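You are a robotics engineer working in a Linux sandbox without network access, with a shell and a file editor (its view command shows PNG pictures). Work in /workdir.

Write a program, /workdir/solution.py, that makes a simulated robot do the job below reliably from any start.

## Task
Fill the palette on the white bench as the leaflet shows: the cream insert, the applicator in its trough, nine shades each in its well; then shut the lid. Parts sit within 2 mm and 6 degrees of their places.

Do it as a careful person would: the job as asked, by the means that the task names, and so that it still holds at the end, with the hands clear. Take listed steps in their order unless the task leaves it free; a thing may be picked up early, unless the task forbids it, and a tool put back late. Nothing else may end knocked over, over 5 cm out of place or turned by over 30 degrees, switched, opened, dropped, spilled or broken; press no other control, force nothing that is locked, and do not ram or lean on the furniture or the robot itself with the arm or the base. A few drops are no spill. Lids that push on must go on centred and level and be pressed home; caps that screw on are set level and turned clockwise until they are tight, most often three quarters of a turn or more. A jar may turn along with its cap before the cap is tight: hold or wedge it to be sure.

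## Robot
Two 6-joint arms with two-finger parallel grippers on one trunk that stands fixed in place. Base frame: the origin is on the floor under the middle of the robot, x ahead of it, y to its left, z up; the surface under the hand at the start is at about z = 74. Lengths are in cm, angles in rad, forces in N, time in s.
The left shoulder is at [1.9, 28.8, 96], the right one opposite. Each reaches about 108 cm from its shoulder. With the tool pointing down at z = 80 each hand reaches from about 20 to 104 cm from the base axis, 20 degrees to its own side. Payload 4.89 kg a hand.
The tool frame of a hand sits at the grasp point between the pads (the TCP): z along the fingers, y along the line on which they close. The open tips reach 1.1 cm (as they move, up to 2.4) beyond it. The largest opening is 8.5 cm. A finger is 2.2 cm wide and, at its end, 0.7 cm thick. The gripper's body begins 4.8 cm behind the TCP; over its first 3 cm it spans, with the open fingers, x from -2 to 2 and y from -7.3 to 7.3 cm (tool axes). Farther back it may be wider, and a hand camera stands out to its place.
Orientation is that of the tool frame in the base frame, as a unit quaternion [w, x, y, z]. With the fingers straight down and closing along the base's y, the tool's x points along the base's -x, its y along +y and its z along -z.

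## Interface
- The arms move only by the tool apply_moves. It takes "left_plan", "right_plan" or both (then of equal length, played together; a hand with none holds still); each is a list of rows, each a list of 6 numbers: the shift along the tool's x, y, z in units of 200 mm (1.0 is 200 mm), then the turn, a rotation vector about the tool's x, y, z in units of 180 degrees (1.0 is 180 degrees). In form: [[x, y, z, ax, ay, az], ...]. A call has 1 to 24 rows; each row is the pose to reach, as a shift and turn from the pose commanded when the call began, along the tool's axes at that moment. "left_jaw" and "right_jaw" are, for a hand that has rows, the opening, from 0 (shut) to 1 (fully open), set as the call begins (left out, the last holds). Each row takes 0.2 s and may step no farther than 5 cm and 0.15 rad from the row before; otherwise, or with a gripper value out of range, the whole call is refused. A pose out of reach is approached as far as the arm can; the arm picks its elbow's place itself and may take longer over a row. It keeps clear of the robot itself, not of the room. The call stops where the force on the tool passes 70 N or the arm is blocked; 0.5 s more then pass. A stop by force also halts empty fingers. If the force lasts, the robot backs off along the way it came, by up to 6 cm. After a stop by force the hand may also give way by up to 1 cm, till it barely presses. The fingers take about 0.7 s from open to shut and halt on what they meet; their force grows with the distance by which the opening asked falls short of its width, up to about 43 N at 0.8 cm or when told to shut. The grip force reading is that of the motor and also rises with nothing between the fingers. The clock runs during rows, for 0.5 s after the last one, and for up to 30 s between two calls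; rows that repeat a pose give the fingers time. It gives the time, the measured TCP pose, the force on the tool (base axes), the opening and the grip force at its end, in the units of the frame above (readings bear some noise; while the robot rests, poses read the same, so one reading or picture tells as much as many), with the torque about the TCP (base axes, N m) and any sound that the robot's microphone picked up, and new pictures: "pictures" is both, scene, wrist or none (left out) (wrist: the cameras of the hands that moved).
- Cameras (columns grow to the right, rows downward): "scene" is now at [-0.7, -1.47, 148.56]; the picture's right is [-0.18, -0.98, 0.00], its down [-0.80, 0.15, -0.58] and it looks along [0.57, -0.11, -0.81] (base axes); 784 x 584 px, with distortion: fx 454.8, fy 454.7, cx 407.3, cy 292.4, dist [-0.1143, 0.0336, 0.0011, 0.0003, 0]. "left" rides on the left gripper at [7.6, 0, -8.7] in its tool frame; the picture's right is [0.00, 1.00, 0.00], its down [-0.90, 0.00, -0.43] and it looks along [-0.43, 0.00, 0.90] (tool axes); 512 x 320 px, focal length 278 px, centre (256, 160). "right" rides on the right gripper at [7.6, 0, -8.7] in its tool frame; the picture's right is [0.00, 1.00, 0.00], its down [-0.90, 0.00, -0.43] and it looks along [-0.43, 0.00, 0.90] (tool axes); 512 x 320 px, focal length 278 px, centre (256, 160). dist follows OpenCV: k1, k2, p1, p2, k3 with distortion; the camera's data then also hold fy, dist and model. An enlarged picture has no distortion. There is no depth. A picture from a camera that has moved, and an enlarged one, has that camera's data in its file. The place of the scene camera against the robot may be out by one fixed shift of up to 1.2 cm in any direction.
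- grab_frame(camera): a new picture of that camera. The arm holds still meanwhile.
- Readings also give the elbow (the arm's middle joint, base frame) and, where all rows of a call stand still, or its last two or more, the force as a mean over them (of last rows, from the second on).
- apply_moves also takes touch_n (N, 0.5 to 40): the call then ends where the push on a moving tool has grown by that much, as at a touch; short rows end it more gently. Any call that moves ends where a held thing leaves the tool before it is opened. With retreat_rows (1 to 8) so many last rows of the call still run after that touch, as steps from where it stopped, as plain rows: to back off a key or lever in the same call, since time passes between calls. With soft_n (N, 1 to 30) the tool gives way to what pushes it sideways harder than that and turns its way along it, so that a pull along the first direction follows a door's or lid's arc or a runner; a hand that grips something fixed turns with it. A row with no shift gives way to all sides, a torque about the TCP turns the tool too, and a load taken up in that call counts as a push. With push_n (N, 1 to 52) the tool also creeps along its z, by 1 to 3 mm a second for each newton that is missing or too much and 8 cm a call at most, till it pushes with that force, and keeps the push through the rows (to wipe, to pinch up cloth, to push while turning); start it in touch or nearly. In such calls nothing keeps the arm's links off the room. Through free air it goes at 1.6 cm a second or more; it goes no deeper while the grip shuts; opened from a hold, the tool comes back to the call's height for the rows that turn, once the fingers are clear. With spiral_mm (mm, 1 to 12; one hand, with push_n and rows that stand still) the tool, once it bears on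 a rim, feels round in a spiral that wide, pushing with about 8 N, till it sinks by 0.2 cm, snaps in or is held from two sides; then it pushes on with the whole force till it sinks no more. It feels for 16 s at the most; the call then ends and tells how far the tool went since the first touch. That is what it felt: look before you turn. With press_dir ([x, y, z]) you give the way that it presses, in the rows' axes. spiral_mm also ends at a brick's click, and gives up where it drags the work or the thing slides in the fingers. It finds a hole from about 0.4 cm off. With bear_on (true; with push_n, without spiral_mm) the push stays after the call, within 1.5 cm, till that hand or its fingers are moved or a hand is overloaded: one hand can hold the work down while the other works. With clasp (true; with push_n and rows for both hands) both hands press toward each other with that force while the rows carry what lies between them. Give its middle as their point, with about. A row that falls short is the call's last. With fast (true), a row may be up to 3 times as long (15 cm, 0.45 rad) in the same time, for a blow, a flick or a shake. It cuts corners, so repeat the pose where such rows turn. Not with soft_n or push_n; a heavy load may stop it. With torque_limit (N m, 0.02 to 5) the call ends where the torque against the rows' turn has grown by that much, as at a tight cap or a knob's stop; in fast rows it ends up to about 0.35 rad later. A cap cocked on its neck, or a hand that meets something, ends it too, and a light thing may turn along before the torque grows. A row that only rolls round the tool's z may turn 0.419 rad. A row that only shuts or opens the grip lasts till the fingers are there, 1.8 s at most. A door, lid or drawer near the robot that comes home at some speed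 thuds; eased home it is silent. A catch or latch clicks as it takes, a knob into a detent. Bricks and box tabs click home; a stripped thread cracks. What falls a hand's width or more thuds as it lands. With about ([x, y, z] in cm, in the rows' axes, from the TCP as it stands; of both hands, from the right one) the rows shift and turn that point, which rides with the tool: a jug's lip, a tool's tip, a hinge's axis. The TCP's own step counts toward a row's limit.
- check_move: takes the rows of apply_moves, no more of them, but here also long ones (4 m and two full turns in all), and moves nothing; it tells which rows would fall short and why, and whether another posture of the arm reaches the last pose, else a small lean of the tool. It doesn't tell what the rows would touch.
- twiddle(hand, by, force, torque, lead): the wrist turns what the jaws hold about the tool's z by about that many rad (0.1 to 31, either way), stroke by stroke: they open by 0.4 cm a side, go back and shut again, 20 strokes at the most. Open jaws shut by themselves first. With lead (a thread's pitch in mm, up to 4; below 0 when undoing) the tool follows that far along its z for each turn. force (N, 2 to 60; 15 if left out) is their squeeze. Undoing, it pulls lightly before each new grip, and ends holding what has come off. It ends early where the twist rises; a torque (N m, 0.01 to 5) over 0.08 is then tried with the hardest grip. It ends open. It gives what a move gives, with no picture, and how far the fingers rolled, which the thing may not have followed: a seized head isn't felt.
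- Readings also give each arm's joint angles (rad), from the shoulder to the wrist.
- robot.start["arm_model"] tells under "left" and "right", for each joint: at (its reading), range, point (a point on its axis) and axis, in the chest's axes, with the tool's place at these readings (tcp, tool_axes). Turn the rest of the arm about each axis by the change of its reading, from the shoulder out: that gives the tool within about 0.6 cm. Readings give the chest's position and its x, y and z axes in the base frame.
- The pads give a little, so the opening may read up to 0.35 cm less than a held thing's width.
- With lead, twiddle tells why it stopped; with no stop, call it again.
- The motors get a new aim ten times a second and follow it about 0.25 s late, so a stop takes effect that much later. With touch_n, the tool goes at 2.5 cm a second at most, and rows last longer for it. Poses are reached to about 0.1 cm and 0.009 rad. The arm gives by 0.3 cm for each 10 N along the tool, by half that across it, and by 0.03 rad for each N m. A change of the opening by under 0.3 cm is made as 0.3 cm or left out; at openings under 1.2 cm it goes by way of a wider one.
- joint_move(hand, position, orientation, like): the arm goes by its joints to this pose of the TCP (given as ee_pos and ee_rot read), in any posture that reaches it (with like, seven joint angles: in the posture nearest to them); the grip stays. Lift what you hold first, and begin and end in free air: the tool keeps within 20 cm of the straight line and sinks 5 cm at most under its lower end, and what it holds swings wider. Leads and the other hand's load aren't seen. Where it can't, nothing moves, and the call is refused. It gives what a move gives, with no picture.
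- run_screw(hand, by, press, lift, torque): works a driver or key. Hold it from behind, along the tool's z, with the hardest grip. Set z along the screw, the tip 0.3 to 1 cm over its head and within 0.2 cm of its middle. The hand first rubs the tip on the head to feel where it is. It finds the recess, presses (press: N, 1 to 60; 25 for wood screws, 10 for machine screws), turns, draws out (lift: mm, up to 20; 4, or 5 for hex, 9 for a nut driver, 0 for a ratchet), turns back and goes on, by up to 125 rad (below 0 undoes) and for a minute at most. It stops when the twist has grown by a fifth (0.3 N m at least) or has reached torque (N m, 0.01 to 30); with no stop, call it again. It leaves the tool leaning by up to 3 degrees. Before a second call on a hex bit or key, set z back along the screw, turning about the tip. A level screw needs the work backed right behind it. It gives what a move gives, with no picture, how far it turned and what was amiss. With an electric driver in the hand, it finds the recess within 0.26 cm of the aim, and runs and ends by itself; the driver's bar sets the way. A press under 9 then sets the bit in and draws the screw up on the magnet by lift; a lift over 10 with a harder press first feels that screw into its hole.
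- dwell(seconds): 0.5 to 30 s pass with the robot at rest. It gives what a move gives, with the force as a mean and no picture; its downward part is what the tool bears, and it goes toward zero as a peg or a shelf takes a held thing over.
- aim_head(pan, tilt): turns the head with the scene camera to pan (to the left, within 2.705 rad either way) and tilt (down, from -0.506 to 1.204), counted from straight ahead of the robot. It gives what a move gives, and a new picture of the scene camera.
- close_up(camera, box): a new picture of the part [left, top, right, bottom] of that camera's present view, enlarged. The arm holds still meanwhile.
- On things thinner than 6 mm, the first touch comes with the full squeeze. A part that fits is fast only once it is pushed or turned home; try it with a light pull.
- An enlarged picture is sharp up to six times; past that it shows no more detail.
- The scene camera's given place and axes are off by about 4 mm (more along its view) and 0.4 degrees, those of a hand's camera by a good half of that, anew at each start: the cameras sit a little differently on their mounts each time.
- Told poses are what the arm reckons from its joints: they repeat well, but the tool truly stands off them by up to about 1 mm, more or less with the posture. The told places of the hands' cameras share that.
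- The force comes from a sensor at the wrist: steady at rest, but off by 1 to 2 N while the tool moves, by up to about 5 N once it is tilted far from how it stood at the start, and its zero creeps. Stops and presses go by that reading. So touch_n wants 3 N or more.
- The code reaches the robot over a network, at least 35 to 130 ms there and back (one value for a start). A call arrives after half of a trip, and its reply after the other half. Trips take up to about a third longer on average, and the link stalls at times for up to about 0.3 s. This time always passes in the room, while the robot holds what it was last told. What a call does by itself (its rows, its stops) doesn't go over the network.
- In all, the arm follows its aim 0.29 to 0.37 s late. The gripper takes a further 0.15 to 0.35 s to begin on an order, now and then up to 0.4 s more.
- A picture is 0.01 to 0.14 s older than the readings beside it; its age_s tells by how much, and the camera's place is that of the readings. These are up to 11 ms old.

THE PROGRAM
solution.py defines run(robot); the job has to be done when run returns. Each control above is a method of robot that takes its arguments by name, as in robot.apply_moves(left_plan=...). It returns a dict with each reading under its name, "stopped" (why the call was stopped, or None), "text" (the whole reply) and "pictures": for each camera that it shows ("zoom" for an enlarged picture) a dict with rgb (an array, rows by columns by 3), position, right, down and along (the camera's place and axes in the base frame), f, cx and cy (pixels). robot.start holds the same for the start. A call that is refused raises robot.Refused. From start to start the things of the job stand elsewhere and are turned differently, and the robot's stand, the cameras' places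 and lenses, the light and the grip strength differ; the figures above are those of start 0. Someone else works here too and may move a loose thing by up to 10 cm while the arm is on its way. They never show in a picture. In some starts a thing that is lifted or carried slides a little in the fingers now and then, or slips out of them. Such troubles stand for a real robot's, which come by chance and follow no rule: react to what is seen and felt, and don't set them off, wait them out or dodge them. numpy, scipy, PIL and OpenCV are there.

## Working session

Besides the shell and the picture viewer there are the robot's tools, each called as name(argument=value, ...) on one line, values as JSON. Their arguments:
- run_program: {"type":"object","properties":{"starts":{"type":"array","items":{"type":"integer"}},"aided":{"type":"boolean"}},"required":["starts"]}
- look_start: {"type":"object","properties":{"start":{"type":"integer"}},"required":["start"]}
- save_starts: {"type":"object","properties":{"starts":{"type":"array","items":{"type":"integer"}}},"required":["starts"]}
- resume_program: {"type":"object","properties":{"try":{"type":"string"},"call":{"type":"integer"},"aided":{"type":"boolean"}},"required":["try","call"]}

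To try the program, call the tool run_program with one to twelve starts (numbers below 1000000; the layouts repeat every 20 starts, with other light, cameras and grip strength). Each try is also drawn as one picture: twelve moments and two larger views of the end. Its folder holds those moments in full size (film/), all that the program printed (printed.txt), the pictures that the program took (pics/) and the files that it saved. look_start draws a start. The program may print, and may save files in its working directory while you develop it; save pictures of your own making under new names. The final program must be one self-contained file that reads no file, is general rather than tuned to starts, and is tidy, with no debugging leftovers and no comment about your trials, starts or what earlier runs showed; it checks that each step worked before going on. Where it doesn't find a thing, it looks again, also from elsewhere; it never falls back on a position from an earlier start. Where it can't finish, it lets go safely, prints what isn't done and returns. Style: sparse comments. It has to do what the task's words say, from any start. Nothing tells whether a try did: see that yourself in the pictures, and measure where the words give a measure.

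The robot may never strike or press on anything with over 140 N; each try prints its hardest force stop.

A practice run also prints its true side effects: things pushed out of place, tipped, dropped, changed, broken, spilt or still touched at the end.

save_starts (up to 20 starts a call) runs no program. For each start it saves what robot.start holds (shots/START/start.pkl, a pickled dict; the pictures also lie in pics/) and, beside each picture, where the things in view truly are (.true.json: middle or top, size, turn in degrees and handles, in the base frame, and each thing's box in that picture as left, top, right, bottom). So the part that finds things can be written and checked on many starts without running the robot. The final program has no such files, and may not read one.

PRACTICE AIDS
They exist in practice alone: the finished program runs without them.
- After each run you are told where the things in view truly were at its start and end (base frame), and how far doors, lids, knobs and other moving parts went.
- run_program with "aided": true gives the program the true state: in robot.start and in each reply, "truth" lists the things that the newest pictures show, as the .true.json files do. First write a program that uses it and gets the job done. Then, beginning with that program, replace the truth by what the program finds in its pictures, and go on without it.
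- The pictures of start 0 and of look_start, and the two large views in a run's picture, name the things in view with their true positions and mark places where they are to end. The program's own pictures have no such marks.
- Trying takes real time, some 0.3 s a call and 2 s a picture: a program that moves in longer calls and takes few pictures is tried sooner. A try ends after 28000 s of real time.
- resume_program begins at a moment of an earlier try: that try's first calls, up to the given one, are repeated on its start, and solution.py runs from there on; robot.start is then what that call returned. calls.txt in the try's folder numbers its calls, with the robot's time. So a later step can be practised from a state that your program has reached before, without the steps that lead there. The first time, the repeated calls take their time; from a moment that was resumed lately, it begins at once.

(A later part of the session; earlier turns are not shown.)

```bash
cd /workdir && wc -l src/*.py && cat src/c_job.py | sed -n 1,420p
```

```text
  613 src/a_vision.py
  178 src/b_hand.py
  834 src/c_job.py
   98 src/d_debug.py
 1723 total


# ---------------------------------------------------------------- the job

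TOLERANCE, NUDGES = 0.2, 6
CARRY_HEIGHT, DROP_HEIGHT = 1.4, 0.05
SAFE_HEIGHT = 13.5
OVER_LEAFLET = BENCH + 33
FREE = (0.3, 0.3, 0.6, 0.2, 0.2, 0.1)
ANY_HEIGHT = (0.3, 0.3, 1.0, 0.01, 0.01, 0.1)
LEVEL = (0.15, 0.15, 0.01, 0.001, 0.001, 0.01)
LYING = (0.2, 0.2, 0.01, 0.001, 0.001, 0.03)
GRIPPED = (0.07, 0.06, 0.01, 0.003, 0.01, 0.02)
SLID = (0.004, 0.06, 0.25, 0.003, 0.02, 0.02)
LOOKALIKES = {"peach": "cocoa", "cocoa": "peach"}
PARTS = [INSERT, APPLICATOR, *PANS]


class Stuck(Exception):
    """The job can't go on."""


def yaws_like(yaw, period):
    """The wrist's turns that match a yaw, those with the camera toward the robot first."""
    period = period or np.pi / 12
    return sorted((y for y in wrap(yaw, period) + period * np.arange(-12, 13) if abs(y) < 2.2), key=abs)


def lid_edge(angle, length=LID_LENGTH):
    return np.array([0.0, HINGE_Y - length * np.cos(angle), length * np.sin(angle)])


OPEN_LID = np.array([lid_edge(LID_OPEN, length) + [x, 0, 0] for length in np.linspace(0.5, LID_LENGTH, 15)
                     for x in np.linspace(-PALETTE_HALF[0], PALETTE_HALF[0], 13)])


def lid_gap(palette, poses, boxes):
    lid = palette(OPEN_LID)
    return min(inside_boxes(pose.local(lid), boxes).min() for pose in poses)


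def over_rim(points):
    """Which points, in the palette's frame, lie over it but not over its pocket."""
    in_pocket = np.abs(points[:, :2] - [0, POCKET_Y]).max(1) < POCKET_HALF
    return (np.abs(points[:, :2]) < PALETTE_HALF).all(1) & ~in_pocket


def in_rim(points):
    """Which points, in the palette's frame, lie within its rim or its hinge."""
    return over_rim(points) & (points[:, 2] < np.where(points[:, 1] > HINGE_Y - 0.4, 0.3, -0.1))


def meeting(giver):
    """The poses of a hand that holds something out and of the one that faces it, both wrists well bent."""
    middle = Pose.level([52, 0, BENCH + 36], 0.55 * giver.side)
    return (middle @ Pose.leaning(0 * UP, -QUARTER * giver.side, [-QUARTER * giver.side, 0, 0]),
            middle @ Pose.leaning(0 * UP, 0.0, [QUARTER * giver.side, 0, 0]))


def best_of(fits):
    return max(fits, key=lambda found: found[1])


class Job:
    def __init__(self, robot):
        self.robot = robot
        self.hands = [Hand(robot, name, robot.start) for name in ("left", "right")]
        self.seen, self.false_leads = {}, []
        self.drawn = np.zeros(3)
        self.placed, self.flaws, self.shaken = set(), {}, False

    @property
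    def palette(self):
        return self.seen["palette"]

    @property
    def left_to_do(self):
        return [part for part in PARTS if part not in self.placed]

    @property
    def safe(self):
        """The height of the grasp point at which the fingers pass over the open lid."""
        return BENCH + PALETTE_HEIGHT + SAFE_HEIGHT

    def place_of(self, hand, part):
        """Where a part's frame is to end."""
        if part is PALETTE:
            offset = np.zeros(3)
        elif part is APPLICATOR:
            offset = [0, TROUGH_Y, -0.5]
        else:
            offset = WELLS.get(part.name, 0) + np.array([0, POCKET_Y, -POCKET_DEPTH - part.heights[0]])
        return self.palette.at_height(hand.rim) @ Pose.level(offset, 0)

    # ------------------------------------------------------------ getting about

    def rise(self, hand):
        if hand.tips < BENCH + PALETTE_HEIGHT + 0.8:
            hand.lift_off()
        if hand.aim.p[2] < self.safe - 0.5:
            hand.go_to_height(self.safe)

    def park(self, hand):
        for _ in range(3):
            if hand.parked:
                return
            self.rise(hand)
            drawn_back = Pose.level([min(hand.aim.p[0], 55), *hand.aim.p[1:]], hand.aim.yaw)
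            hand.parked = hand.go(drawn_back, Pose.level([55, 45 * hand.side, BENCH + 40], 0))
        if not hand.parked:
            raise Stuck(f"the {hand.name} arm can't get out of the way")

    def nearer_hand(self, point):
        divide = self.palette.p[1] + 2 if "palette" in self.seen else 0.0
        hand, other = self.hands if point[1] > divide else self.hands[::-1]
        self.park(other)
        return hand

    def hand_for(self, point):
        hand = self.nearer_hand(point)
        if hand.rim is None:
            self.prepare(hand)
        return hand

    def fly(self, hand, goal, **options):
        """Over the lid to a pose, and gently down. Tells whether nothing was in the way."""
        self.rise(hand)
        level = max(self.safe, goal.p[2], hand.aim.p[2] if hand.aim.p[0] > 66 else 0)
        arrived = hand.go(hand.aim.at_height(max(level, hand.aim.p[2])), goal.at_height(level),
                          goal.at_height(max(self.safe, goal.p[2])), rest=1, **options)
        return arrived and (goal.p[2] >= self.safe or hand.go(goal, step=1, rest=1, touch_n=5))

    def look_down(self, hand, point, yaw, half=None, height=0.0, past=3.0, aside=0.0, **options):
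        self.fly(hand, Pose.level([*point[:2], self.safe + height], yaw).advanced([past, aside, 0]), **options)
        return hand.look(point, half) if half else hand.look()

    def look_from_high(self, hand, point, half, aside=0.0):
        return self.look_down(hand, point, 0.0, half, OVER_LEAFLET - self.safe, -3, aside)

    def route(self, hand, goal, boxes):
        """The shortest low way to the goal that keeps clear of the lid, else the way over it."""
        start = hand.aim
        margin = min(1.2, lid_gap(self.palette, (start, goal), boxes) - 0.15)

        def clear(a, b):
            return lid_gap(self.palette, between(a, b, 1.5), boxes) > margin

        def length(way):
            return sum(apart(a.p, b.p) + abs(a.yaw - b.yaw) for a, b in itertools.pairwise([start, *way, goal]))

        if clear(start, goal):
            return [goal]
        farthest = max(start.p[0], goal.p[0], self.palette.p[0] + 5) + 6
        stops = [Pose.level([x, y, max(start.p[2], goal.p[2])], yaw) for yaw in (start.yaw, goal.yaw)
                 for x, y, _ in self.palette(grid((-16, -13, -10.5, 0, 10.5, 13, 16), np.arange(-2, 31, 3.5)))
                 if np.hypot(x, y) > 33 and x < farthest]
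        ways = itertools.product([a for a in stops if clear(start, a)], [b for b in stops if clear(b, goal)])
        over = start.at_height(self.safe + 1), goal.at_height(self.safe + 1)
        return [*next((way for way in sorted(ways, key=length)[:400] if clear(*way)), over), goal]

    def carry(self, hand, part, held, goal):
        boxes = np.r_[hand_boxes(hand.width), part.boxes(held)]
        for stop in self.route(hand, goal, boxes):
            if not hand.go(stop, step=3, rest=1) or not hand.holds(part):
                return False
        return True

    # ------------------------------------------------------------ finding things

    def avoided(self, part):
        others = [self.palette(WELLS[pan.name] + [0, POCKET_Y, 0]) if pan in self.placed else self.seen[pan.name].p
                  for pan in PANS if pan.name == LOOKALIKES.get(part.name) and pan.name in self.seen]
        return others + [place for sought, place in self.false_leads if sought is part]

    def lies_there(self, part, pose):
        """Whether views from several sides agree on a find, which they don't on a print on the leaflet."""
        hand, centre = self.nearer_hand(pose.p), np.array([*pose.p[:2], BENCH + 1.0])
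        finds = []
        for aside in (-8, 8, 0):
            view = self.look_from_high(hand, centre, max(part.half) + 3, aside)
            match = part.spot(view, centre, 2.5)
            if match and fit([view], part.outline, match[1], ANY_HEIGHT)[1] > part.agreement:
                gaps = [(apart(match[1].p, place), apart(view.camera.p, eye)) for place, eye in finds]
                if any(baseline > 6 and parallax < 0.3 + 0.025 * baseline for parallax, baseline in gaps):
                    return True
                finds.append((match[1].p, view.camera.p))
        return False

    def best_match(self, part, searches):
        last = self.seen.get(part.name)
        for _ in range(3):
            matches = [match for view, centre, radius in searches
                       if (match := part.spot(view, centre, radius, self.avoided(part)))]
            if not matches:
                break
            score, pose = max(matches, key=lambda match: match[0] - (apart(match[1].p, last.p) / 150 if last else 0))
            if score > 0.8 or self.lies_there(part, pose):
                self.seen[part.name] = pose
                return True
            self.false_leads.append((part, pose.p))
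        return False

    def survey(self, parts, pan=0.0):
        """Looks over the bench with the head camera."""
        for hand in self.hands:
            self.park(hand)
        frame = View(picture_of(self.robot.aim_head(pan=pan, tilt=0.92)))
        searches = []
        for y in (36, 0, -36):
            centre = np.array([57, y, BENCH + 1.4])
            reply = self.robot.close_up(camera="scene", box=zoom_box(frame, frame.camera, centre, 26))
            searches.append((View(picture_of(reply), frame.white), centre, 27))
        return all([self.best_match(part, searches) for part in parts])

    def sweep(self, part):
        """Looks over the bench with the hands' cameras."""
        searches = []
        for hand, other in (self.hands, self.hands[::-1]):
            self.park(other)
            for x, y in itertools.product((40, 58, 74), (6, 34)):
                centre = np.array([x, y * hand.side, BENCH + 1.0])
                searches.append((self.look_from_high(hand, centre, 16), centre, 16))
        return self.best_match(part, searches)

    def look_around(self, hand, part, point):
        """Looks for a part from several sides of where it was."""
        centre = np.array([*point[:2], BENCH + 1.0])
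        views = (self.look_down(hand, centre, yaw, 14, height=9, past=past)
                 for yaw, past in ((0, -3), (1.5, -3), (-1.5, -3), (0, -10)))
        return any(self.best_match(part, [(view, centre, 13)]) for view in views)

    def search(self, part):
        """Looks for a part all over the bench."""
        sides = [part, BACKS[part]] if part in BACKS else [part]
        for pan in (0.0, 0.4, -0.4):
            if any(self.survey([side], pan) or (pan == 0 and self.sweep(side)) for side in sides):
                return
            self.false_leads = []
        raise Stuck(f"the {part.name} is nowhere to be seen")

    def measure_palette(self, hand, load=NO_BOXES):
        for side, past in ((0, -2), (0, -2), (1, -2), (0, 1), (1, -5), (0, -2)):
            guess = self.palette.at_height(hand.rim or BENCH + PALETTE_HEIGHT)
            view = self.look_down(hand, guess.p, yaws_like(guess.yaw, QUARTER)[side], past=past).hidden_by(load)
            match = PALETTE.spot(view, guess.p, 12)
            if match and apart(match[1].p, guess.p) > 3:
                self.seen["palette"] = match[1]
            elif match:
                depth = 0.03 if hand.rim else 0.4
                pose, share = fit([view], PALETTE.outline, match[1], (0.3, 0.3, depth, 0.002, 0.002, 0.05), 0.5)
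                if share > PALETTE.agreement:
                    self.seen["palette"] = Pose.level([*pose.p[:2], guess.p[2]], pose.yaw)
                    return view
            else:
                self.search(PALETTE)
                self.park(self.hands[hand is self.hands[0]])
        raise Stuck("the palette can't be measured")

    def touch_front(self, hand, height):
        """Sets the fingertips on the palette's front wall, or on the lid over it. Gives their height."""
        yaw = yaws_like(self.palette.yaw + QUARTER, np.pi)[0]
        above = tips_at(self.palette([0, TROUGH_Y, height + 0.9]), yaw, 2.6)
        return hand.tips if self.fly(hand, above, width=2.6) and hand.feel_down_to(above.p[2] - 1.8) else None

    def prepare(self, hand):
        """Feels the rim's height and learns, from views of the palette, how the camera sits on the hand."""
        for _ in range(3):
            hand.white = self.measure_palette(hand).white
            rim = self.touch_front(hand, 0.0)
            if rim is None:
                continue
            centre, yaw = self.palette.at_height(rim).p, yaws_like(self.palette.yaw, QUARTER)[0]
            hand.lift_off()
            hand.go(hand.aim.moved(3.5 * UP), Pose.level(centre + 7 * UP, yaw), rest=1)
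            views = [hand.look()] + [self.look_down(hand, centre, turn, 10, past=-1) for turn in (1.4, 0, -1.4)]
            matches = [PALETTE.spot(view, centre, 2) for view in views]
            if all(matches):
                mount, pose, share = calibrate([(view, match[1]) for view, match in zip(views, matches)],
                                               PALETTE.outline, self.palette.at_height(rim))
                if share > 0.75:
                    hand.mount, hand.rim, self.seen["palette"] = mount, rim, pose
                    return
        raise Stuck(f"the {hand.name} camera can't be checked against the palette")

    # ------------------------------------------------------------ picking up

    def is_perched(self, hand, part, pose):
        """Whether a part rests in its tray as it was laid out."""
        level = abs(pose.p[2] - hand.rim - part.perch) < 0.3 and not part.leans_much(pose)
        return level and apart(pose.p, self.palette.p) > 9

    def grips(self, hand, part, pose, palette, missed=(), views=()):
        """The hand's poses for taking a part that keep clear of the lid, the best first."""
        yaws, perched = yaws_like(pose.yaw, part.period), self.is_perched(hand, part, pose)
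        shifts = [0.0] if perched and part is not INSERT else part.shifts
        views = () if perched or part is INSERT else views
        # Fingers that reach under a part may catch what it lies on.
        depth = part.depth if perched or pose.p[2] < hand.rim - 0.15 else part.bite + 0.16
        if part is INSERT and perched:
            # Fingers closing on the ribs that lie on the tray's rails would take the tray along.
            yaws = [yaw for yaw in yaws if abs(wrap(yaw - self.rails_bearing(pose), np.pi)) > QUARTER / 2]
        swing = pose.swing * min(1.0, 0.6 / pose.tilt) if part.leans_much(pose) else 0 * UP
        uphill = np.cross(UP, pose.swing) / pose.tilt if isinstance(part, Pan) and pose.tilt > 0.09 else 0 * UP
        rated = []
        for yaw, shift in itertools.product(yaws, shifts):
            along = spin(UP * yaw)[:, 0] @ uphill
            tips = Pose.leaning(pose.p, yaw, swing).advanced([shift + 0.4 * along, -hand.middle, -depth])
            goal = tips.advanced(UP * tip_reach(part.width))
            gap = lid_gap(palette, [goal.moved(UP * rise) for rise in (0, 2.5, 5.5)], hand_boxes(part.opening))
            ground = tips(footprints(part.opening))
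            clutter = np.concatenate([[0.0], *(view.roughness(ground) for view in views)]).mean()
            tried = sum(np.exp(-apart(goal.p, old.p) ** 2) for old in missed if abs(wrap(yaw - old.yaw, np.pi)) < 0.5)
            cost = 0.3 * abs(yaw) + 0.6 * abs(shift) + 4 * (uphill @ uphill - along ** 2) + 15 * clutter + 3 * tried
            rated.append((cost + (gap < 1.2) + 3 * in_rim(palette.local(ground)).any(), gap, goal))
        rated.sort(key=lambda grip: grip[0])
        return [goal for cost, gap, goal in rated if gap > 0.4 and cost < rated[0][0] + 3.5]

    def rails_bearing(self, insert):
        """The rails under the insert point to the nearest pan."""
        ways = [self.seen[pan.name].p - insert.p for pan in PANS if pan.name in self.seen]
        x, y, _ = min(ways, key=np.linalg.norm, default=insert.R[:, 0])
        return np.arctan2(y, x)

    def slide_palette(self, hand, shift, press=0.25):
        """Draws the palette over the bench with the fingertips on its front wall."""
        self.measure_palette(hand)
        start, self.shaken = self.palette.p, True
        if self.touch_front(hand, 0.0) is not None:
            hand.go(hand.aim.moved(-press * UP))
            hand.go(hand.aim.moved(shift), step=0.4, rest=1)
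            self.seen["palette"] = self.palette.moved(shift)
        self.measure_palette(hand)
        self.drawn += (self.palette.p - start) * [1, 1, 0]

    def make_room(self, hand, has_room, attempt):
        """Draws the palette to where `has_room` is true of it: away from its lid's side, or past what stops it."""
        slant = (0, 1.5, 0.8)[attempt % 3]
        ways = [spin(UP * turn) @ -self.palette.R[:, 1] for turn in (slant, -slant)]
        shifts = (way * (distance + 0.3) for distance in np.arange(1, 7, 0.5) for way in ways
                  if has_room(self.palette.moved(way * distance)))
        self.slide_palette(hand, next(shifts, -4 * self.palette.R[:, 1]), min(0.2 + 0.08 * attempt, 0.5))

    def measure(self, part, views, guesses, spread=FREE, reach=0.3, slack=0.03):
        """A loose part's pose, which may be tilted, and how well it fits."""
        fits = [fit(facing, part.outline, guess, spread, reach, slack) for guess in guesses
                if (facing := [view for view in views if view.faces(guess)])]
        fits = [(part.upright(pose), share) for pose, share in fits
                if not isinstance(part, Pan) or any(part.likeness(view, pose) for view in views)]
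        pose, share = best_of(fits + [(None, 0.0)])
        if part is INSERT and 0.4 < share < 0.9:
            # The wells repeat, so a fit that is one well off looks nearly right.
            return best_of([fit(views, part.outline, pose.advanced(well), spread, reach, slack)
                            for well in WELLS.values()])
        return pose, share

    def locate(self, hand, part, yaw, closely):
        """Measures a part from over the lid, if need be from several sides. Gives the views that show it."""
        centre, size = self.seen[part.name].p, max(part.half)
        if not closely:
            view = self.look_down(hand, centre, yaw, size + 2.8, past=4 - size * 0.6)
            match = part.spot(view, centre, 2.8, self.avoided(part))
            if match and match[0] > 0.6:
                pose, share = fit([view], part.outline, match[1], ANY_HEIGHT)
                if share > 0.6:
                    self.seen[part.name] = part.upright(pose)
                    return [view]
        centre = np.array([*centre[:2], hand.rim])
        views = [self.look_down(hand, centre, turn, size + 4.5, past=-2) for turn in hand.sides]
        guesses = [Pose(view.at_height(match[1].p, hand.rim + height), match[1].R)
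                   for view, leaning in itertools.product(views, (False, True))
                   if (match := part.spot(view, centre, 4.5, self.avoided(part), leaning))
                   for height in (-0.7, -0.1, 0.5)]
        pose, share = self.measure(part, views, guesses)
        if share < part.agreement:
            return []
        self.seen[part.name] = pose
        return views

    def on_perch(self, hand, part, view, pose):
        """The finer pose of a part that rests in its tray as it should, else the pose as it is."""
        if not self.is_perched(hand, part, pose):
            return pose
        start = Pose.level(view.at_height(pose.p, hand.rim + part.perch), pose.yaw)
        level, share = fit([view], part.outline, start, LEVEL, 0.15)
        return level if share > 0.6 else pose

    def is_sunk(self, hand, part, pose):
        """Whether a part lies down in its place, where the fingers can't take it."""
        place = self.place_of(hand, part)
        if part is APPLICATOR:
            return apart(pose.p, place.p) < 0.6 and pose.p[2] < hand.rim and pose.tilt < 0.04
        return apart(pose.p, place.p) < 0.12 and pose.p[2] + part.half[0] * pose.tilt < place.p[2] + 0.19

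    def track_down(self, hand, part, point):
        """Finds a part that isn't where it was. If it had to be turned over, gives what `pick` gives."""
        if self.look_around(hand, part, point):
            return None
        back = BACKS.get(part)
        if back and (self.locate(hand, back, 0.0, True) or self.look_around(hand, back, point)):
            return self.turn_over(part)
        return self.search(part)

    def pick(self, part, fumbled):
        """Finds a part and grips it. Gives the hand and the part's pose in it."""
        shifts, missed = 0, []
        if part.name not in self.seen:
            self.search(part)
        last_seen, failures = self.seen[part.name].p, 0
        for attempt in range(16):
            hand = self.hand_for(self.seen[part.name].p)
            options, views = self.grips(hand, part, self.seen[part.name], self.palette), []
            if options or fumbled:
                views = self.locate(hand, part, options[0].yaw if options else 0.0, fumbled or attempt > 2)
                failures = 0 if views else failures + 1
                if not views:
                    self.false_leads += [(part, self.seen[part.name].p)] * (failures > 1)
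                    if handed := self.track_down(hand, part, last_seen):
                        return handed
                    continue
                last_seen = self.seen[part.name].p
```

```bash
cd /workdir && cat src/c_job.py | sed -n 420,840p
```

```text
                last_seen = self.seen[part.name].p
                options = self.grips(hand, part, self.seen[part.name], self.palette, missed, views)
            pose = self.seen[part.name]
            if fumbled and self.is_sunk(hand, part, pose):
                return hand, None
            if not options:
                self.make_room(hand, lambda palette: self.grips(hand, part, pose, palette, missed, views), shifts)
                shifts += 1
                continue
            top = max(part.corners(pose)[:, 2].max(), hand.rim + 0.5)
            above = tips_at(np.array([*pose.p[:2], top + 1.5]), options[0].yaw, part.opening)
            if not self.fly(hand, above, width=part.opening):
                self.measure_palette(hand)
                continue
            near = hand.look(pose.p, max(part.half) + 1)
            if near.faces(pose):
                pose, share = self.measure(part, [*views, near], [pose])
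                if share < 0.65 or fit([near], part.outline, pose, LEVEL, 0.15)[1] < 0.5:
                    continue
                self.seen[part.name] = pose = self.on_perch(hand, part, near, pose)
            options = self.grips(hand, part, pose, self.palette, missed, views)
            options = [goal for goal in options if abs(goal.yaw - above.yaw) < 0.3]
            if options:
                missed.append(options[0])
                if held := self.grip(hand, part, pose, options[0], len(missed) < 4):
                    return hand, held
        raise Stuck(f"the {part.name} can't be picked up")

    def grip(self, hand, part, pose, goal, choosy):
        """Takes a part if the fingertips get far enough down its sides. Gives its pose in the hand."""
        above = goal.advanced(UP * (part.depth + 0.5 + np.sin(min(pose.tilt, 0.6))))
        hand.go(above.at_height(max(above.p[2], hand.aim.p[2])), above)
        grounded = hand.feel_to(goal)
        bite = hand.pose.local(pose.p)[2] + tip_reach(part.width) + pose.tilt * (not part.leans_much(pose))
        on_bench = hand.tips < hand.rim - PALETTE_HEIGHT + 0.15
        if bite < part.bite * (1 if choosy and not on_bench else 0.5):
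            return None
        if grounded and (on_bench or bite < part.bite):
            hand.pinch(part.squeeze)
        else:
            hand.set_jaw(part.squeeze)
        if not hand.holds(part):
            hand.set_jaw(part.opening)
            return None
        held = hand.pose.inverse() @ pose
        held = Pose.leaning([held.p[0], hand.middle, held.p[2]], 0, held.swing)
        return self.in_hand(hand, hand.look_at_load(part), part, held, GRIPPED)

    def take_over(self, taker, giver, part, face):
        """Grips a pan that the other hand holds out, by the two sides that are free."""
        for _ in range(3):
            if not giver.holds(part):
                break
            taker.go(face.advanced(6 * UP), width=part.opening, rest=1)
            view = taker.look(face.p, 3)
            if part.powder(view, face) is None:
                self.false_leads.append((BACKS[part], self.seen[part.name].p))
                break
            pose, share = fit([view], part.outline, face, (0.2, 0.2, 0.1, 0.01, 0.1, 0.02))
            goal = pose.advanced([0, -taker.middle, tip_reach(part.width) - part.depth])
            if share > 0.5:
                taker.settle(goal.advanced(1.6 * UP))
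                if held := self.grip(taker, part, pose, goal, True):
                    giver.set_jaw(part.opening)
                    return held
        return None

    def turn_over(self, part):
        """Passes a pan that lies face down from hand to hand; one of another shade is laid back."""
        for hand in self.hands:
            self.hand_for(self.palette.p + [0, 10 * hand.side, 0])
        giver, offered = self.pick(BACKS[part], True)
        if offered is None:
            raise Stuck(f"the {part.name} lies face down in its well")
        taker, found_at = self.hands[giver is self.hands[0]], giver.aim
        (offer, ready), held = meeting(giver), None
        way = [found_at.at_height(offer.p[2]), Pose.level(offer.p, offer.yaw)]
        self.rise(giver)
        if giver.go(*way, offer, step=3, rest=1) and giver.holds(part):
            taker.go(ready.advanced(14 * UP))
            held = self.take_over(taker, giver, part, Pose(giver.pose(offered(-PAN_THICK * UP)), ready.R))
            taker.go(taker.aim.advanced(3 * UP), ready.advanced(14 * UP), step=1)
            self.park(taker)
        giver.go(*way[::-1], step=3)
        if giver.holds(part):
            self.fly(giver, found_at)
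            giver.set_jaw(part.opening)
        if held is None:
            return None
        self.park(giver)
        self.fly(taker, self.stand_over(taker, part, held, 0.0, SAFE_HEIGHT))
        return taker, held

    # ------------------------------------------------------------ putting in

    def in_hand(self, hand, view, part, held, spread):
        """Measures the held part anew. Once gripped, it can only slide down or tip in the fingers."""
        expected = hand.pose @ held
        pose, share = fit([view], part.held_outline, expected, spread, 0.25)
        if share < 0.6:
            starts = [expected.moved(-slide * UP).nudged(np.r_[0, 0, 0, 0, lean, 0])
                      for slide in (0.2, 0.5, -0.2) for lean in (0, -0.3, 0.3)]
            spread = (*spread[:4], 0.15, spread[5])
            pose, share = best_of([fit([view], part.held_outline, start, spread, 0.25) for start in starts])
            if share < 0.7:
                return held
        held = hand.pose.inverse() @ pose
        hand.middles.append(held.p[1])
        return Pose([held.p[0], hand.middle, held.p[2]], held.R)

    def find_place(self, hand, view, part):
        """Measures a part's place on the edges around it. None if they aren't where they were."""
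        base = INSERT if part in PANS else PALETTE
        expected = self.place_of(hand, base)
        pose, share = fit([view], base.outline, expected, LEVEL)
        if share < 0.92:
            starts = [expected.advanced(shift) for shift in grid(*[(0, -0.35, 0.35)] * 2)]
            pose, share = best_of([fit([view], base.outline, start, LEVEL) for start in starts])
        if share < (0.85 if base is INSERT else 0.65):
            return None
        return pose @ expected.inverse() @ self.place_of(hand, part)

    def follow(self, hand, part, place):
        """Takes note of where the palette stands, from where a part's place was found."""
        self.seen["palette"] = mean_pose([place @ self.place_of(hand, part).inverse() @ self.place_of(hand, PALETTE)])

    def sight(self, hand, part, held):
        """Measures the held part and its place from close by. Gives the part's pose and whether the place shows."""
        view = hand.look_at_load(part)
        held = self.in_hand(hand, view, part, held, SLID)
        if part not in PANS:
            view = hand.look()
        place = self.find_place(hand, view.hidden_by(part.boxes(held)), part)
        if place:
            self.follow(hand, part, place)
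        return held, place is not None

    def stand_over(self, hand, part, held, yaw, height):
        """The hand's pose that has the part level over its place and nothing lower than `height` over the rim."""
        place = self.place_of(hand, part)
        yaw += wrap(place.yaw - held.yaw - yaw, part.period) if part.period else 0.0
        axes = spin(UP * yaw) @ spin(-held.swing * part.leans_much(held))
        middle = axes @ held(UP * sum(part.heights) / 2)
        return Pose([*(place.p - middle)[:2], hand.rim + height - hand.lowest(axes, part, held)], axes)

    def line_up(self, hand, part, held, yaw):
        """Lowers a part to just over its place and trims its stand on what the camera shows."""
        goal = self.stand_over(hand, part, held, yaw, DROP_HEIGHT)
        hand.go(goal.at_height(hand.aim.p[2]))
        hand.go(goal.moved(0.6 * UP), step=1)
        if hand.feel_down_to(goal.p[2], 0.15):
            return False, held
        for _ in range(3):
            hand.settle(goal, 0.035)
            if not hand.holds(part):
                break
            if part is not INSERT:
                held, _ = self.sight(hand, part, held)
            goal = self.stand_over(hand, part, held, yaw, DROP_HEIGHT)
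            error = hand.pose.change_to(goal)
            if np.hypot(*error[:2]) < 0.04 and abs(error[5]) * part.half[0] < 0.04 and abs(error[2]) < 0.05:
                break
        return hand.holds(part), held

    def put_in(self, hand, part, held):
        """Carries a part to its place and lets it go there, unless it is lost on the way."""
        for attempt in range(6):
            if hand.holds(part):
                hand.go_to_height(hand.rim + CARRY_HEIGHT - hand.lowest(hand.aim.R, part, held), step=0.6)
            if not hand.holds(part):
                return
            yaw = yaws_like(self.palette.yaw, part.period or QUARTER)[0]
            lookout = self.stand_over(hand, part, held, yaw, CARRY_HEIGHT)
            if not self.carry(hand, part, held, lookout):
                continue
            if part is INSERT:
                # Right over the pocket, the insert would hide its edges.
                aside = np.copysign(1.0, -lookout.R[:, 1] @ self.palette.R[:, 1])
                hand.go(lookout.moved(spin(UP * yaw) @ [0.9, aside, 1.5 * attempt - 0.6]), step=1, rest=1)
            held, found = self.sight(hand, part, held)
            if not found or PALETTE.rim_share(hand.look().hidden_by(part.boxes(held)), self.palette) < 0.6:
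                self.measure_palette(hand, part.boxes(held))
                self.fly(hand, self.stand_over(hand, part, held, yaw, CARRY_HEIGHT))
                continue
            ready, held = self.line_up(hand, part, held, yaw)
            if ready:
                if part is INSERT:
                    hand.feel_down_to(hand.aim.p[2] - 0.1 - POCKET_DEPTH)
                hand.set_jaw(part.loose)
                return
        raise Stuck(f"the {part.name} can't be brought to its place")

    def inspect(self, hand, part, half):
        """Views of a part's place from three sides, each set right on the edges around that place."""
        for _ in range(2):
            views = [self.look_down(hand, self.place_of(hand, part).p, yaw, half, past=-3) for yaw in hand.sides]
            found = {view: place for view in views if (place := self.find_place(hand, view, part))}
            if len(found) > 1:
                self.follow(hand, part, mean_pose(list(found.values())))
                for view, place in found.items():
                    view.camera = self.place_of(hand, part) @ place.inverse() @ view.camera
                return list(found)
            self.measure_palette(hand)
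        return []

    def check(self, hand, part, views):
        """A part's pose in the views, or None if it isn't near its place."""
        place = self.place_of(hand, part)
        if part is APPLICATOR:
            pose, share = best_of([fit(views, part.on_dark, place.advanced(shift), LYING, 0.3, 0.005)
                                   for shift in grid((-0.25, 0.25), (-0.3, 0, 0.3))])
            tilt = part.upright(fit(views, part.on_dark, pose, FREE, 0.3, 0.005)[0]).tilt
            return pose if share > 0.5 and tilt < 0.04 else None
        pose, share = self.measure(part, views, [place], (0.2, 0.2, 0.3, 0.1, 0.1, 0.05), 0.2, 0.005)
        if share < 0.75:
            guesses = [match[1] for view in views if (match := part.spot(view, place.p + 0.2 * UP, 1.5))]
            pose, share = best_of([(pose, share), self.measure(part, views, guesses, FREE, 0.3, 0.005)])
        return pose if share > 0.5 else None

    def is_seated(self, hand, part, pose):
        place = self.place_of(hand, part)
        highest = pose.p[2] + part.half[0] * pose.tilt
        return apart(pose.p, place.p) < (0.14 if part is APPLICATOR else 0.25) and highest < place.p[2] + 0.19

    def stand_to_shove(self, hand, part, yaw, shift, opening):
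        """The hand's pose over a well with each fingertip as low as what lies under it allows."""
        well = Pose.level(self.place_of(hand, part).p, yaw).advanced(shift)
        on_rim = over_rim(self.palette.local(well(tip_corners(opening)))).reshape(2, 2).any(0)
        heights = np.where(on_rim, -0.03, -0.1)
        roll = (heights[1] - heights[0]) / (part.width + FINGER)
        tips = well.at_height(hand.rim + heights.mean()).nudged([0, 0, 0, roll, 0, 0])
        return tips.advanced(UP * tip_reach(part.width))

    def shove_home(self, hand, part, pose, place, lower):
        """Narrows the fingers over a well, which shoves a pan that rests on its ribs until it drops in."""
        raised = pose.p - place.p - PAN_HALF * pose.R[:, 2]
        across, along, _ = np.abs(raised @ place.R)
        yaw = yaws_like(place.yaw + QUARTER * (across > along), np.pi)[0]
        x, y, _ = Pose.level(place.p, yaw).local(pose.p)
        skew = abs(wrap(pose.yaw - place.yaw, QUARTER)) if part.period else 0.0
        opening = 2 * (PAN_HALF * (np.cos(skew) + np.sin(skew)) + abs(y) + 0.3)
        shift = [x, -hand.middle - 0.06 * np.sign(raised @ spin(UP * yaw)[:, 1]), 0]
        if not self.fly(hand, self.stand_to_shove(hand, part, yaw, shift, opening).moved(0.7 * UP), width=opening):
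            return
        view = hand.look_at_load(part).hidden_by(part.boxes(hand.pose.inverse() @ pose))
        if place := self.find_place(hand, view, part):
            self.follow(hand, part, place)
        goal = self.stand_to_shove(hand, part, yaw, shift, opening).moved(-lower * UP)
        hand.settle(goal.moved(0.5 * UP))
        if not hand.feel_down_to(goal.p[2] + 0.08):
            hand.settle(goal, 0.025)
            hand.ease_jaw(opening, part.loose)
            hand.lift_off()
            hand.set_jaw(opening)

    def slide_home(self, hand, pose, place, play):
        """Slides the applicator along its trough by closing the fingers, one on it and one at the palette's side."""
        yaw, opening, gap = yaws_like(place.yaw + QUARTER, np.pi)[0], 4.8, 0.25
        x, y, _ = place.local(pose.p)
        tips = Pose.level(place([-np.sign(x) * (PALETTE_HALF[0] + gap - opening / 2), y, 1.2]), yaw)
        # Only the corner of a leaning finger gets into the trough.
        front = np.sign(tips.R[:, 0] @ -place.R[:, 1])
        above = tips.nudged([0, 0, 0, 0, 0.3 * front, 0]).advanced([-0.65 * front, -hand.middle, tip_reach(opening)])
        if self.fly(hand, above, width=opening):
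            hand.settle(above)
            if hand.feel_down_to(above.p[2] - 1.3, 0.06):
                hand.go(hand.aim.moved(-0.2 * UP), rest=2)
                hand.ease_jaw(opening, opening - gap - abs(x) - play)

    def roll_home(self, hand, pose, place):
        """Rolls the applicator in its trough with one fingertip; the other hangs outside the palette."""
        yaw, opening = yaws_like(place.yaw, np.pi)[0], 3.4
        x, y, _ = place.local(pose.p)
        start = np.clip(1.5 * y, -0.33, 0.33)
        stroke = np.clip(-np.sign(y) * max(0.4, 2 * abs(y)), -0.36 - start, 0.36 - start)
        above = tips_at(place([x, start - (opening + FINGER) / 2, 1.2]), yaw, opening)
        if self.fly(hand, above, width=opening) and hand.feel_down_to(above.p[2] - 1.1, 0.06):
            hand.go(hand.aim.moved(-0.1 * UP), rest=1)
            hand.go(hand.aim.moved(stroke * place.R[:, 1]), step=0.1, rest=1)

    def seat(self, hand, part):
        """Checks a part that was let go and nudges it home if need be."""
        for nudges in range(NUDGES + 1):
            views = self.inspect(hand, part, max(part.half) + 2)
            pose = self.check(hand, part, views) if views else None
            if pose is None:
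                return False
            self.seen[part.name], place = pose, self.place_of(hand, part)
            self.flaws.pop(part, None)
            if self.is_seated(hand, part, pose):
                return True
            x, y, _ = np.abs(place.local(pose.p))
            if part is APPLICATOR and nudges == NUDGES:
                # In its trough it can't be gripped again.
                self.flaws[part] = np.hypot(x, y)
                return True
            if part is APPLICATOR and y > min(x, 0.12):
                self.roll_home(hand, pose, place)
            elif part is APPLICATOR:
                self.slide_home(hand, pose, place, min(0.2 + 0.05 * nudges, 0.3))
            elif part in PANS and np.hypot(x, y) < 1.2 and nudges < NUDGES:
                self.shove_home(hand, part, pose, place, min(0.02 * nudges, 0.07))
            else:
                return False
            self.shaken = True

    def fill(self, part, fumbled):
        for tries in range(7):
            fumbled |= tries > 0
            self.shaken |= fumbled
            self.false_leads = []
            hand, held = self.pick(part, fumbled)
            if held:
                self.put_in(hand, part, held)
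                # A hand that loses its load runs on a little.
                overrun = hand.travel * min(1.0, 5 / (np.linalg.norm(hand.travel) + 0.01))
                self.seen[part.name] = Pose.level(hand.pose(held.p) - overrun, hand.pose.yaw).at_height(hand.rim)
                hand.lift_off()
                hand.set_jaw(part.opening)
            if apart(self.seen[part.name].p, self.place_of(hand, part).p) < 3 and self.seat(hand, part):
                self.placed.add(part)
                return
        raise Stuck(f"the {part.name} won't sit in its place")

    def go_over(self):
        """Looks whether the parts put in so far still sit in their places; any that doesn't is to be done again."""
        hand, self.shaken = self.hand_for(self.palette.p), False
        views = self.inspect(hand, INSERT, 8)
        for part in [part for part in PARTS if part in self.placed]:
            pose = self.check(hand, part, views) if views else None
            if not (pose and self.is_seated(hand, part, pose)) and not self.seat(hand, part):
                self.placed.remove(part)

    # ------------------------------------------------------------ the lid

    def swing_lid(self, hand):
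        """Forks the fingers over the lid's edge, lifts it past upright and lets it down."""
        opening, yaw = 5.0, yaws_like(self.palette.yaw, np.pi)[0]

        def fork(degrees, side):
            angle = np.radians(degrees)
            depth = 1.6 if degrees > 45 else min(1.6, opening * np.tan(angle) - 0.3)
            return tips_at(self.palette(lid_edge(angle) - [0, side * (opening / 2 - 0.2), depth]), yaw, opening)

        if not self.fly(hand, fork(140, 0.6), width=opening):
            return
        hand.go(*[fork(degrees, 1) for degrees in range(140, 79, -10)], step=1)
        hand.go(*[fork(degrees, -1) for degrees in (60, 50, 40, 30, 20, 15, 10, 6)], step=0.7)
        hand.go(hand.aim.moved(-1.5 * self.palette.R[:, 1]), step=0.3)

    def press_lid(self, hand):
        """Presses the lid's front until it is home. Tells whether it is."""
        if self.touch_front(hand, 2.0) is None and not hand.feel_down_to(hand.aim.p[2] - 2.0):
            return False
        if hand.tips < hand.rim + LID_SHUT_HEIGHT / 2:
            return False
        for _ in range(14):
            if hand.lift > 42 or (hand.lift > 10 and hand.clicked and hand.tips < hand.rim + LID_SHUT_HEIGHT + 0.1):
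                break
            hand.go(hand.aim.moved(-0.25 * UP), step=0.1, rest=1)
        hand.go(hand.aim.moved(1.5 * UP), step=0.2)
        return hand.feel_down_to(hand.aim.p[2] - 2.0) and abs(hand.tips - hand.rim - LID_SHUT_HEIGHT) < 0.15

    def shut_lid(self):
        for _ in range(3):
            hand = self.hand_for(self.palette(lid_edge(LID_OPEN)))
            self.measure_palette(hand)
            hand.clicked = False
            self.swing_lid(hand)
            if self.press_lid(hand) or self.press_lid(hand):
                return
        raise Stuck("the lid won't shut")

    # ------------------------------------------------------------ the whole

    def do(self):
        self.survey([PALETTE, *PARTS])
        if "palette" not in self.seen:
            self.search(PALETTE)
        handled = set()
        for _ in range(4 * len(PARTS)):
            if self.shaken and self.placed:
                self.go_over()
            elif self.left_to_do:
                part = self.left_to_do[0]
                self.fill(part, part in handled)
                handled.add(part)
                self.shaken |= not self.left_to_do
            elif np.linalg.norm(self.drawn) > 4:
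                self.slide_palette(self.hand_for(self.palette.p), -0.6 * self.drawn)
                self.drawn = np.zeros(3)
            else:
                return self.shut_lid()
        raise Stuck("not all parts stay in their places")

    def let_go(self):
        for hand in self.hands:
            if hand.grip > 5 and hand.width > 0.4:
                hand.feel_down_to(BENCH + tip_reach(hand.width), 0.2)
                hand.set_jaw(hand.width + 1)
            with contextlib.suppress(Stuck):
                self.park(hand)


def run(robot):
    job = Job(robot)
    try:
        job.do()
    except (Stuck, robot.Refused) as reason:
        undone = [part.name for part in job.left_to_do] + ["lid"]
        print(f"Stopped: {reason}. Not done: {', '.join(undone)}.")
    for part, error in job.flaws.items():
        if error > TOLERANCE:
            print(f"Not done: the {part.name} lies {10 * error:.1f} mm off its place.")
    job.let_go()
```

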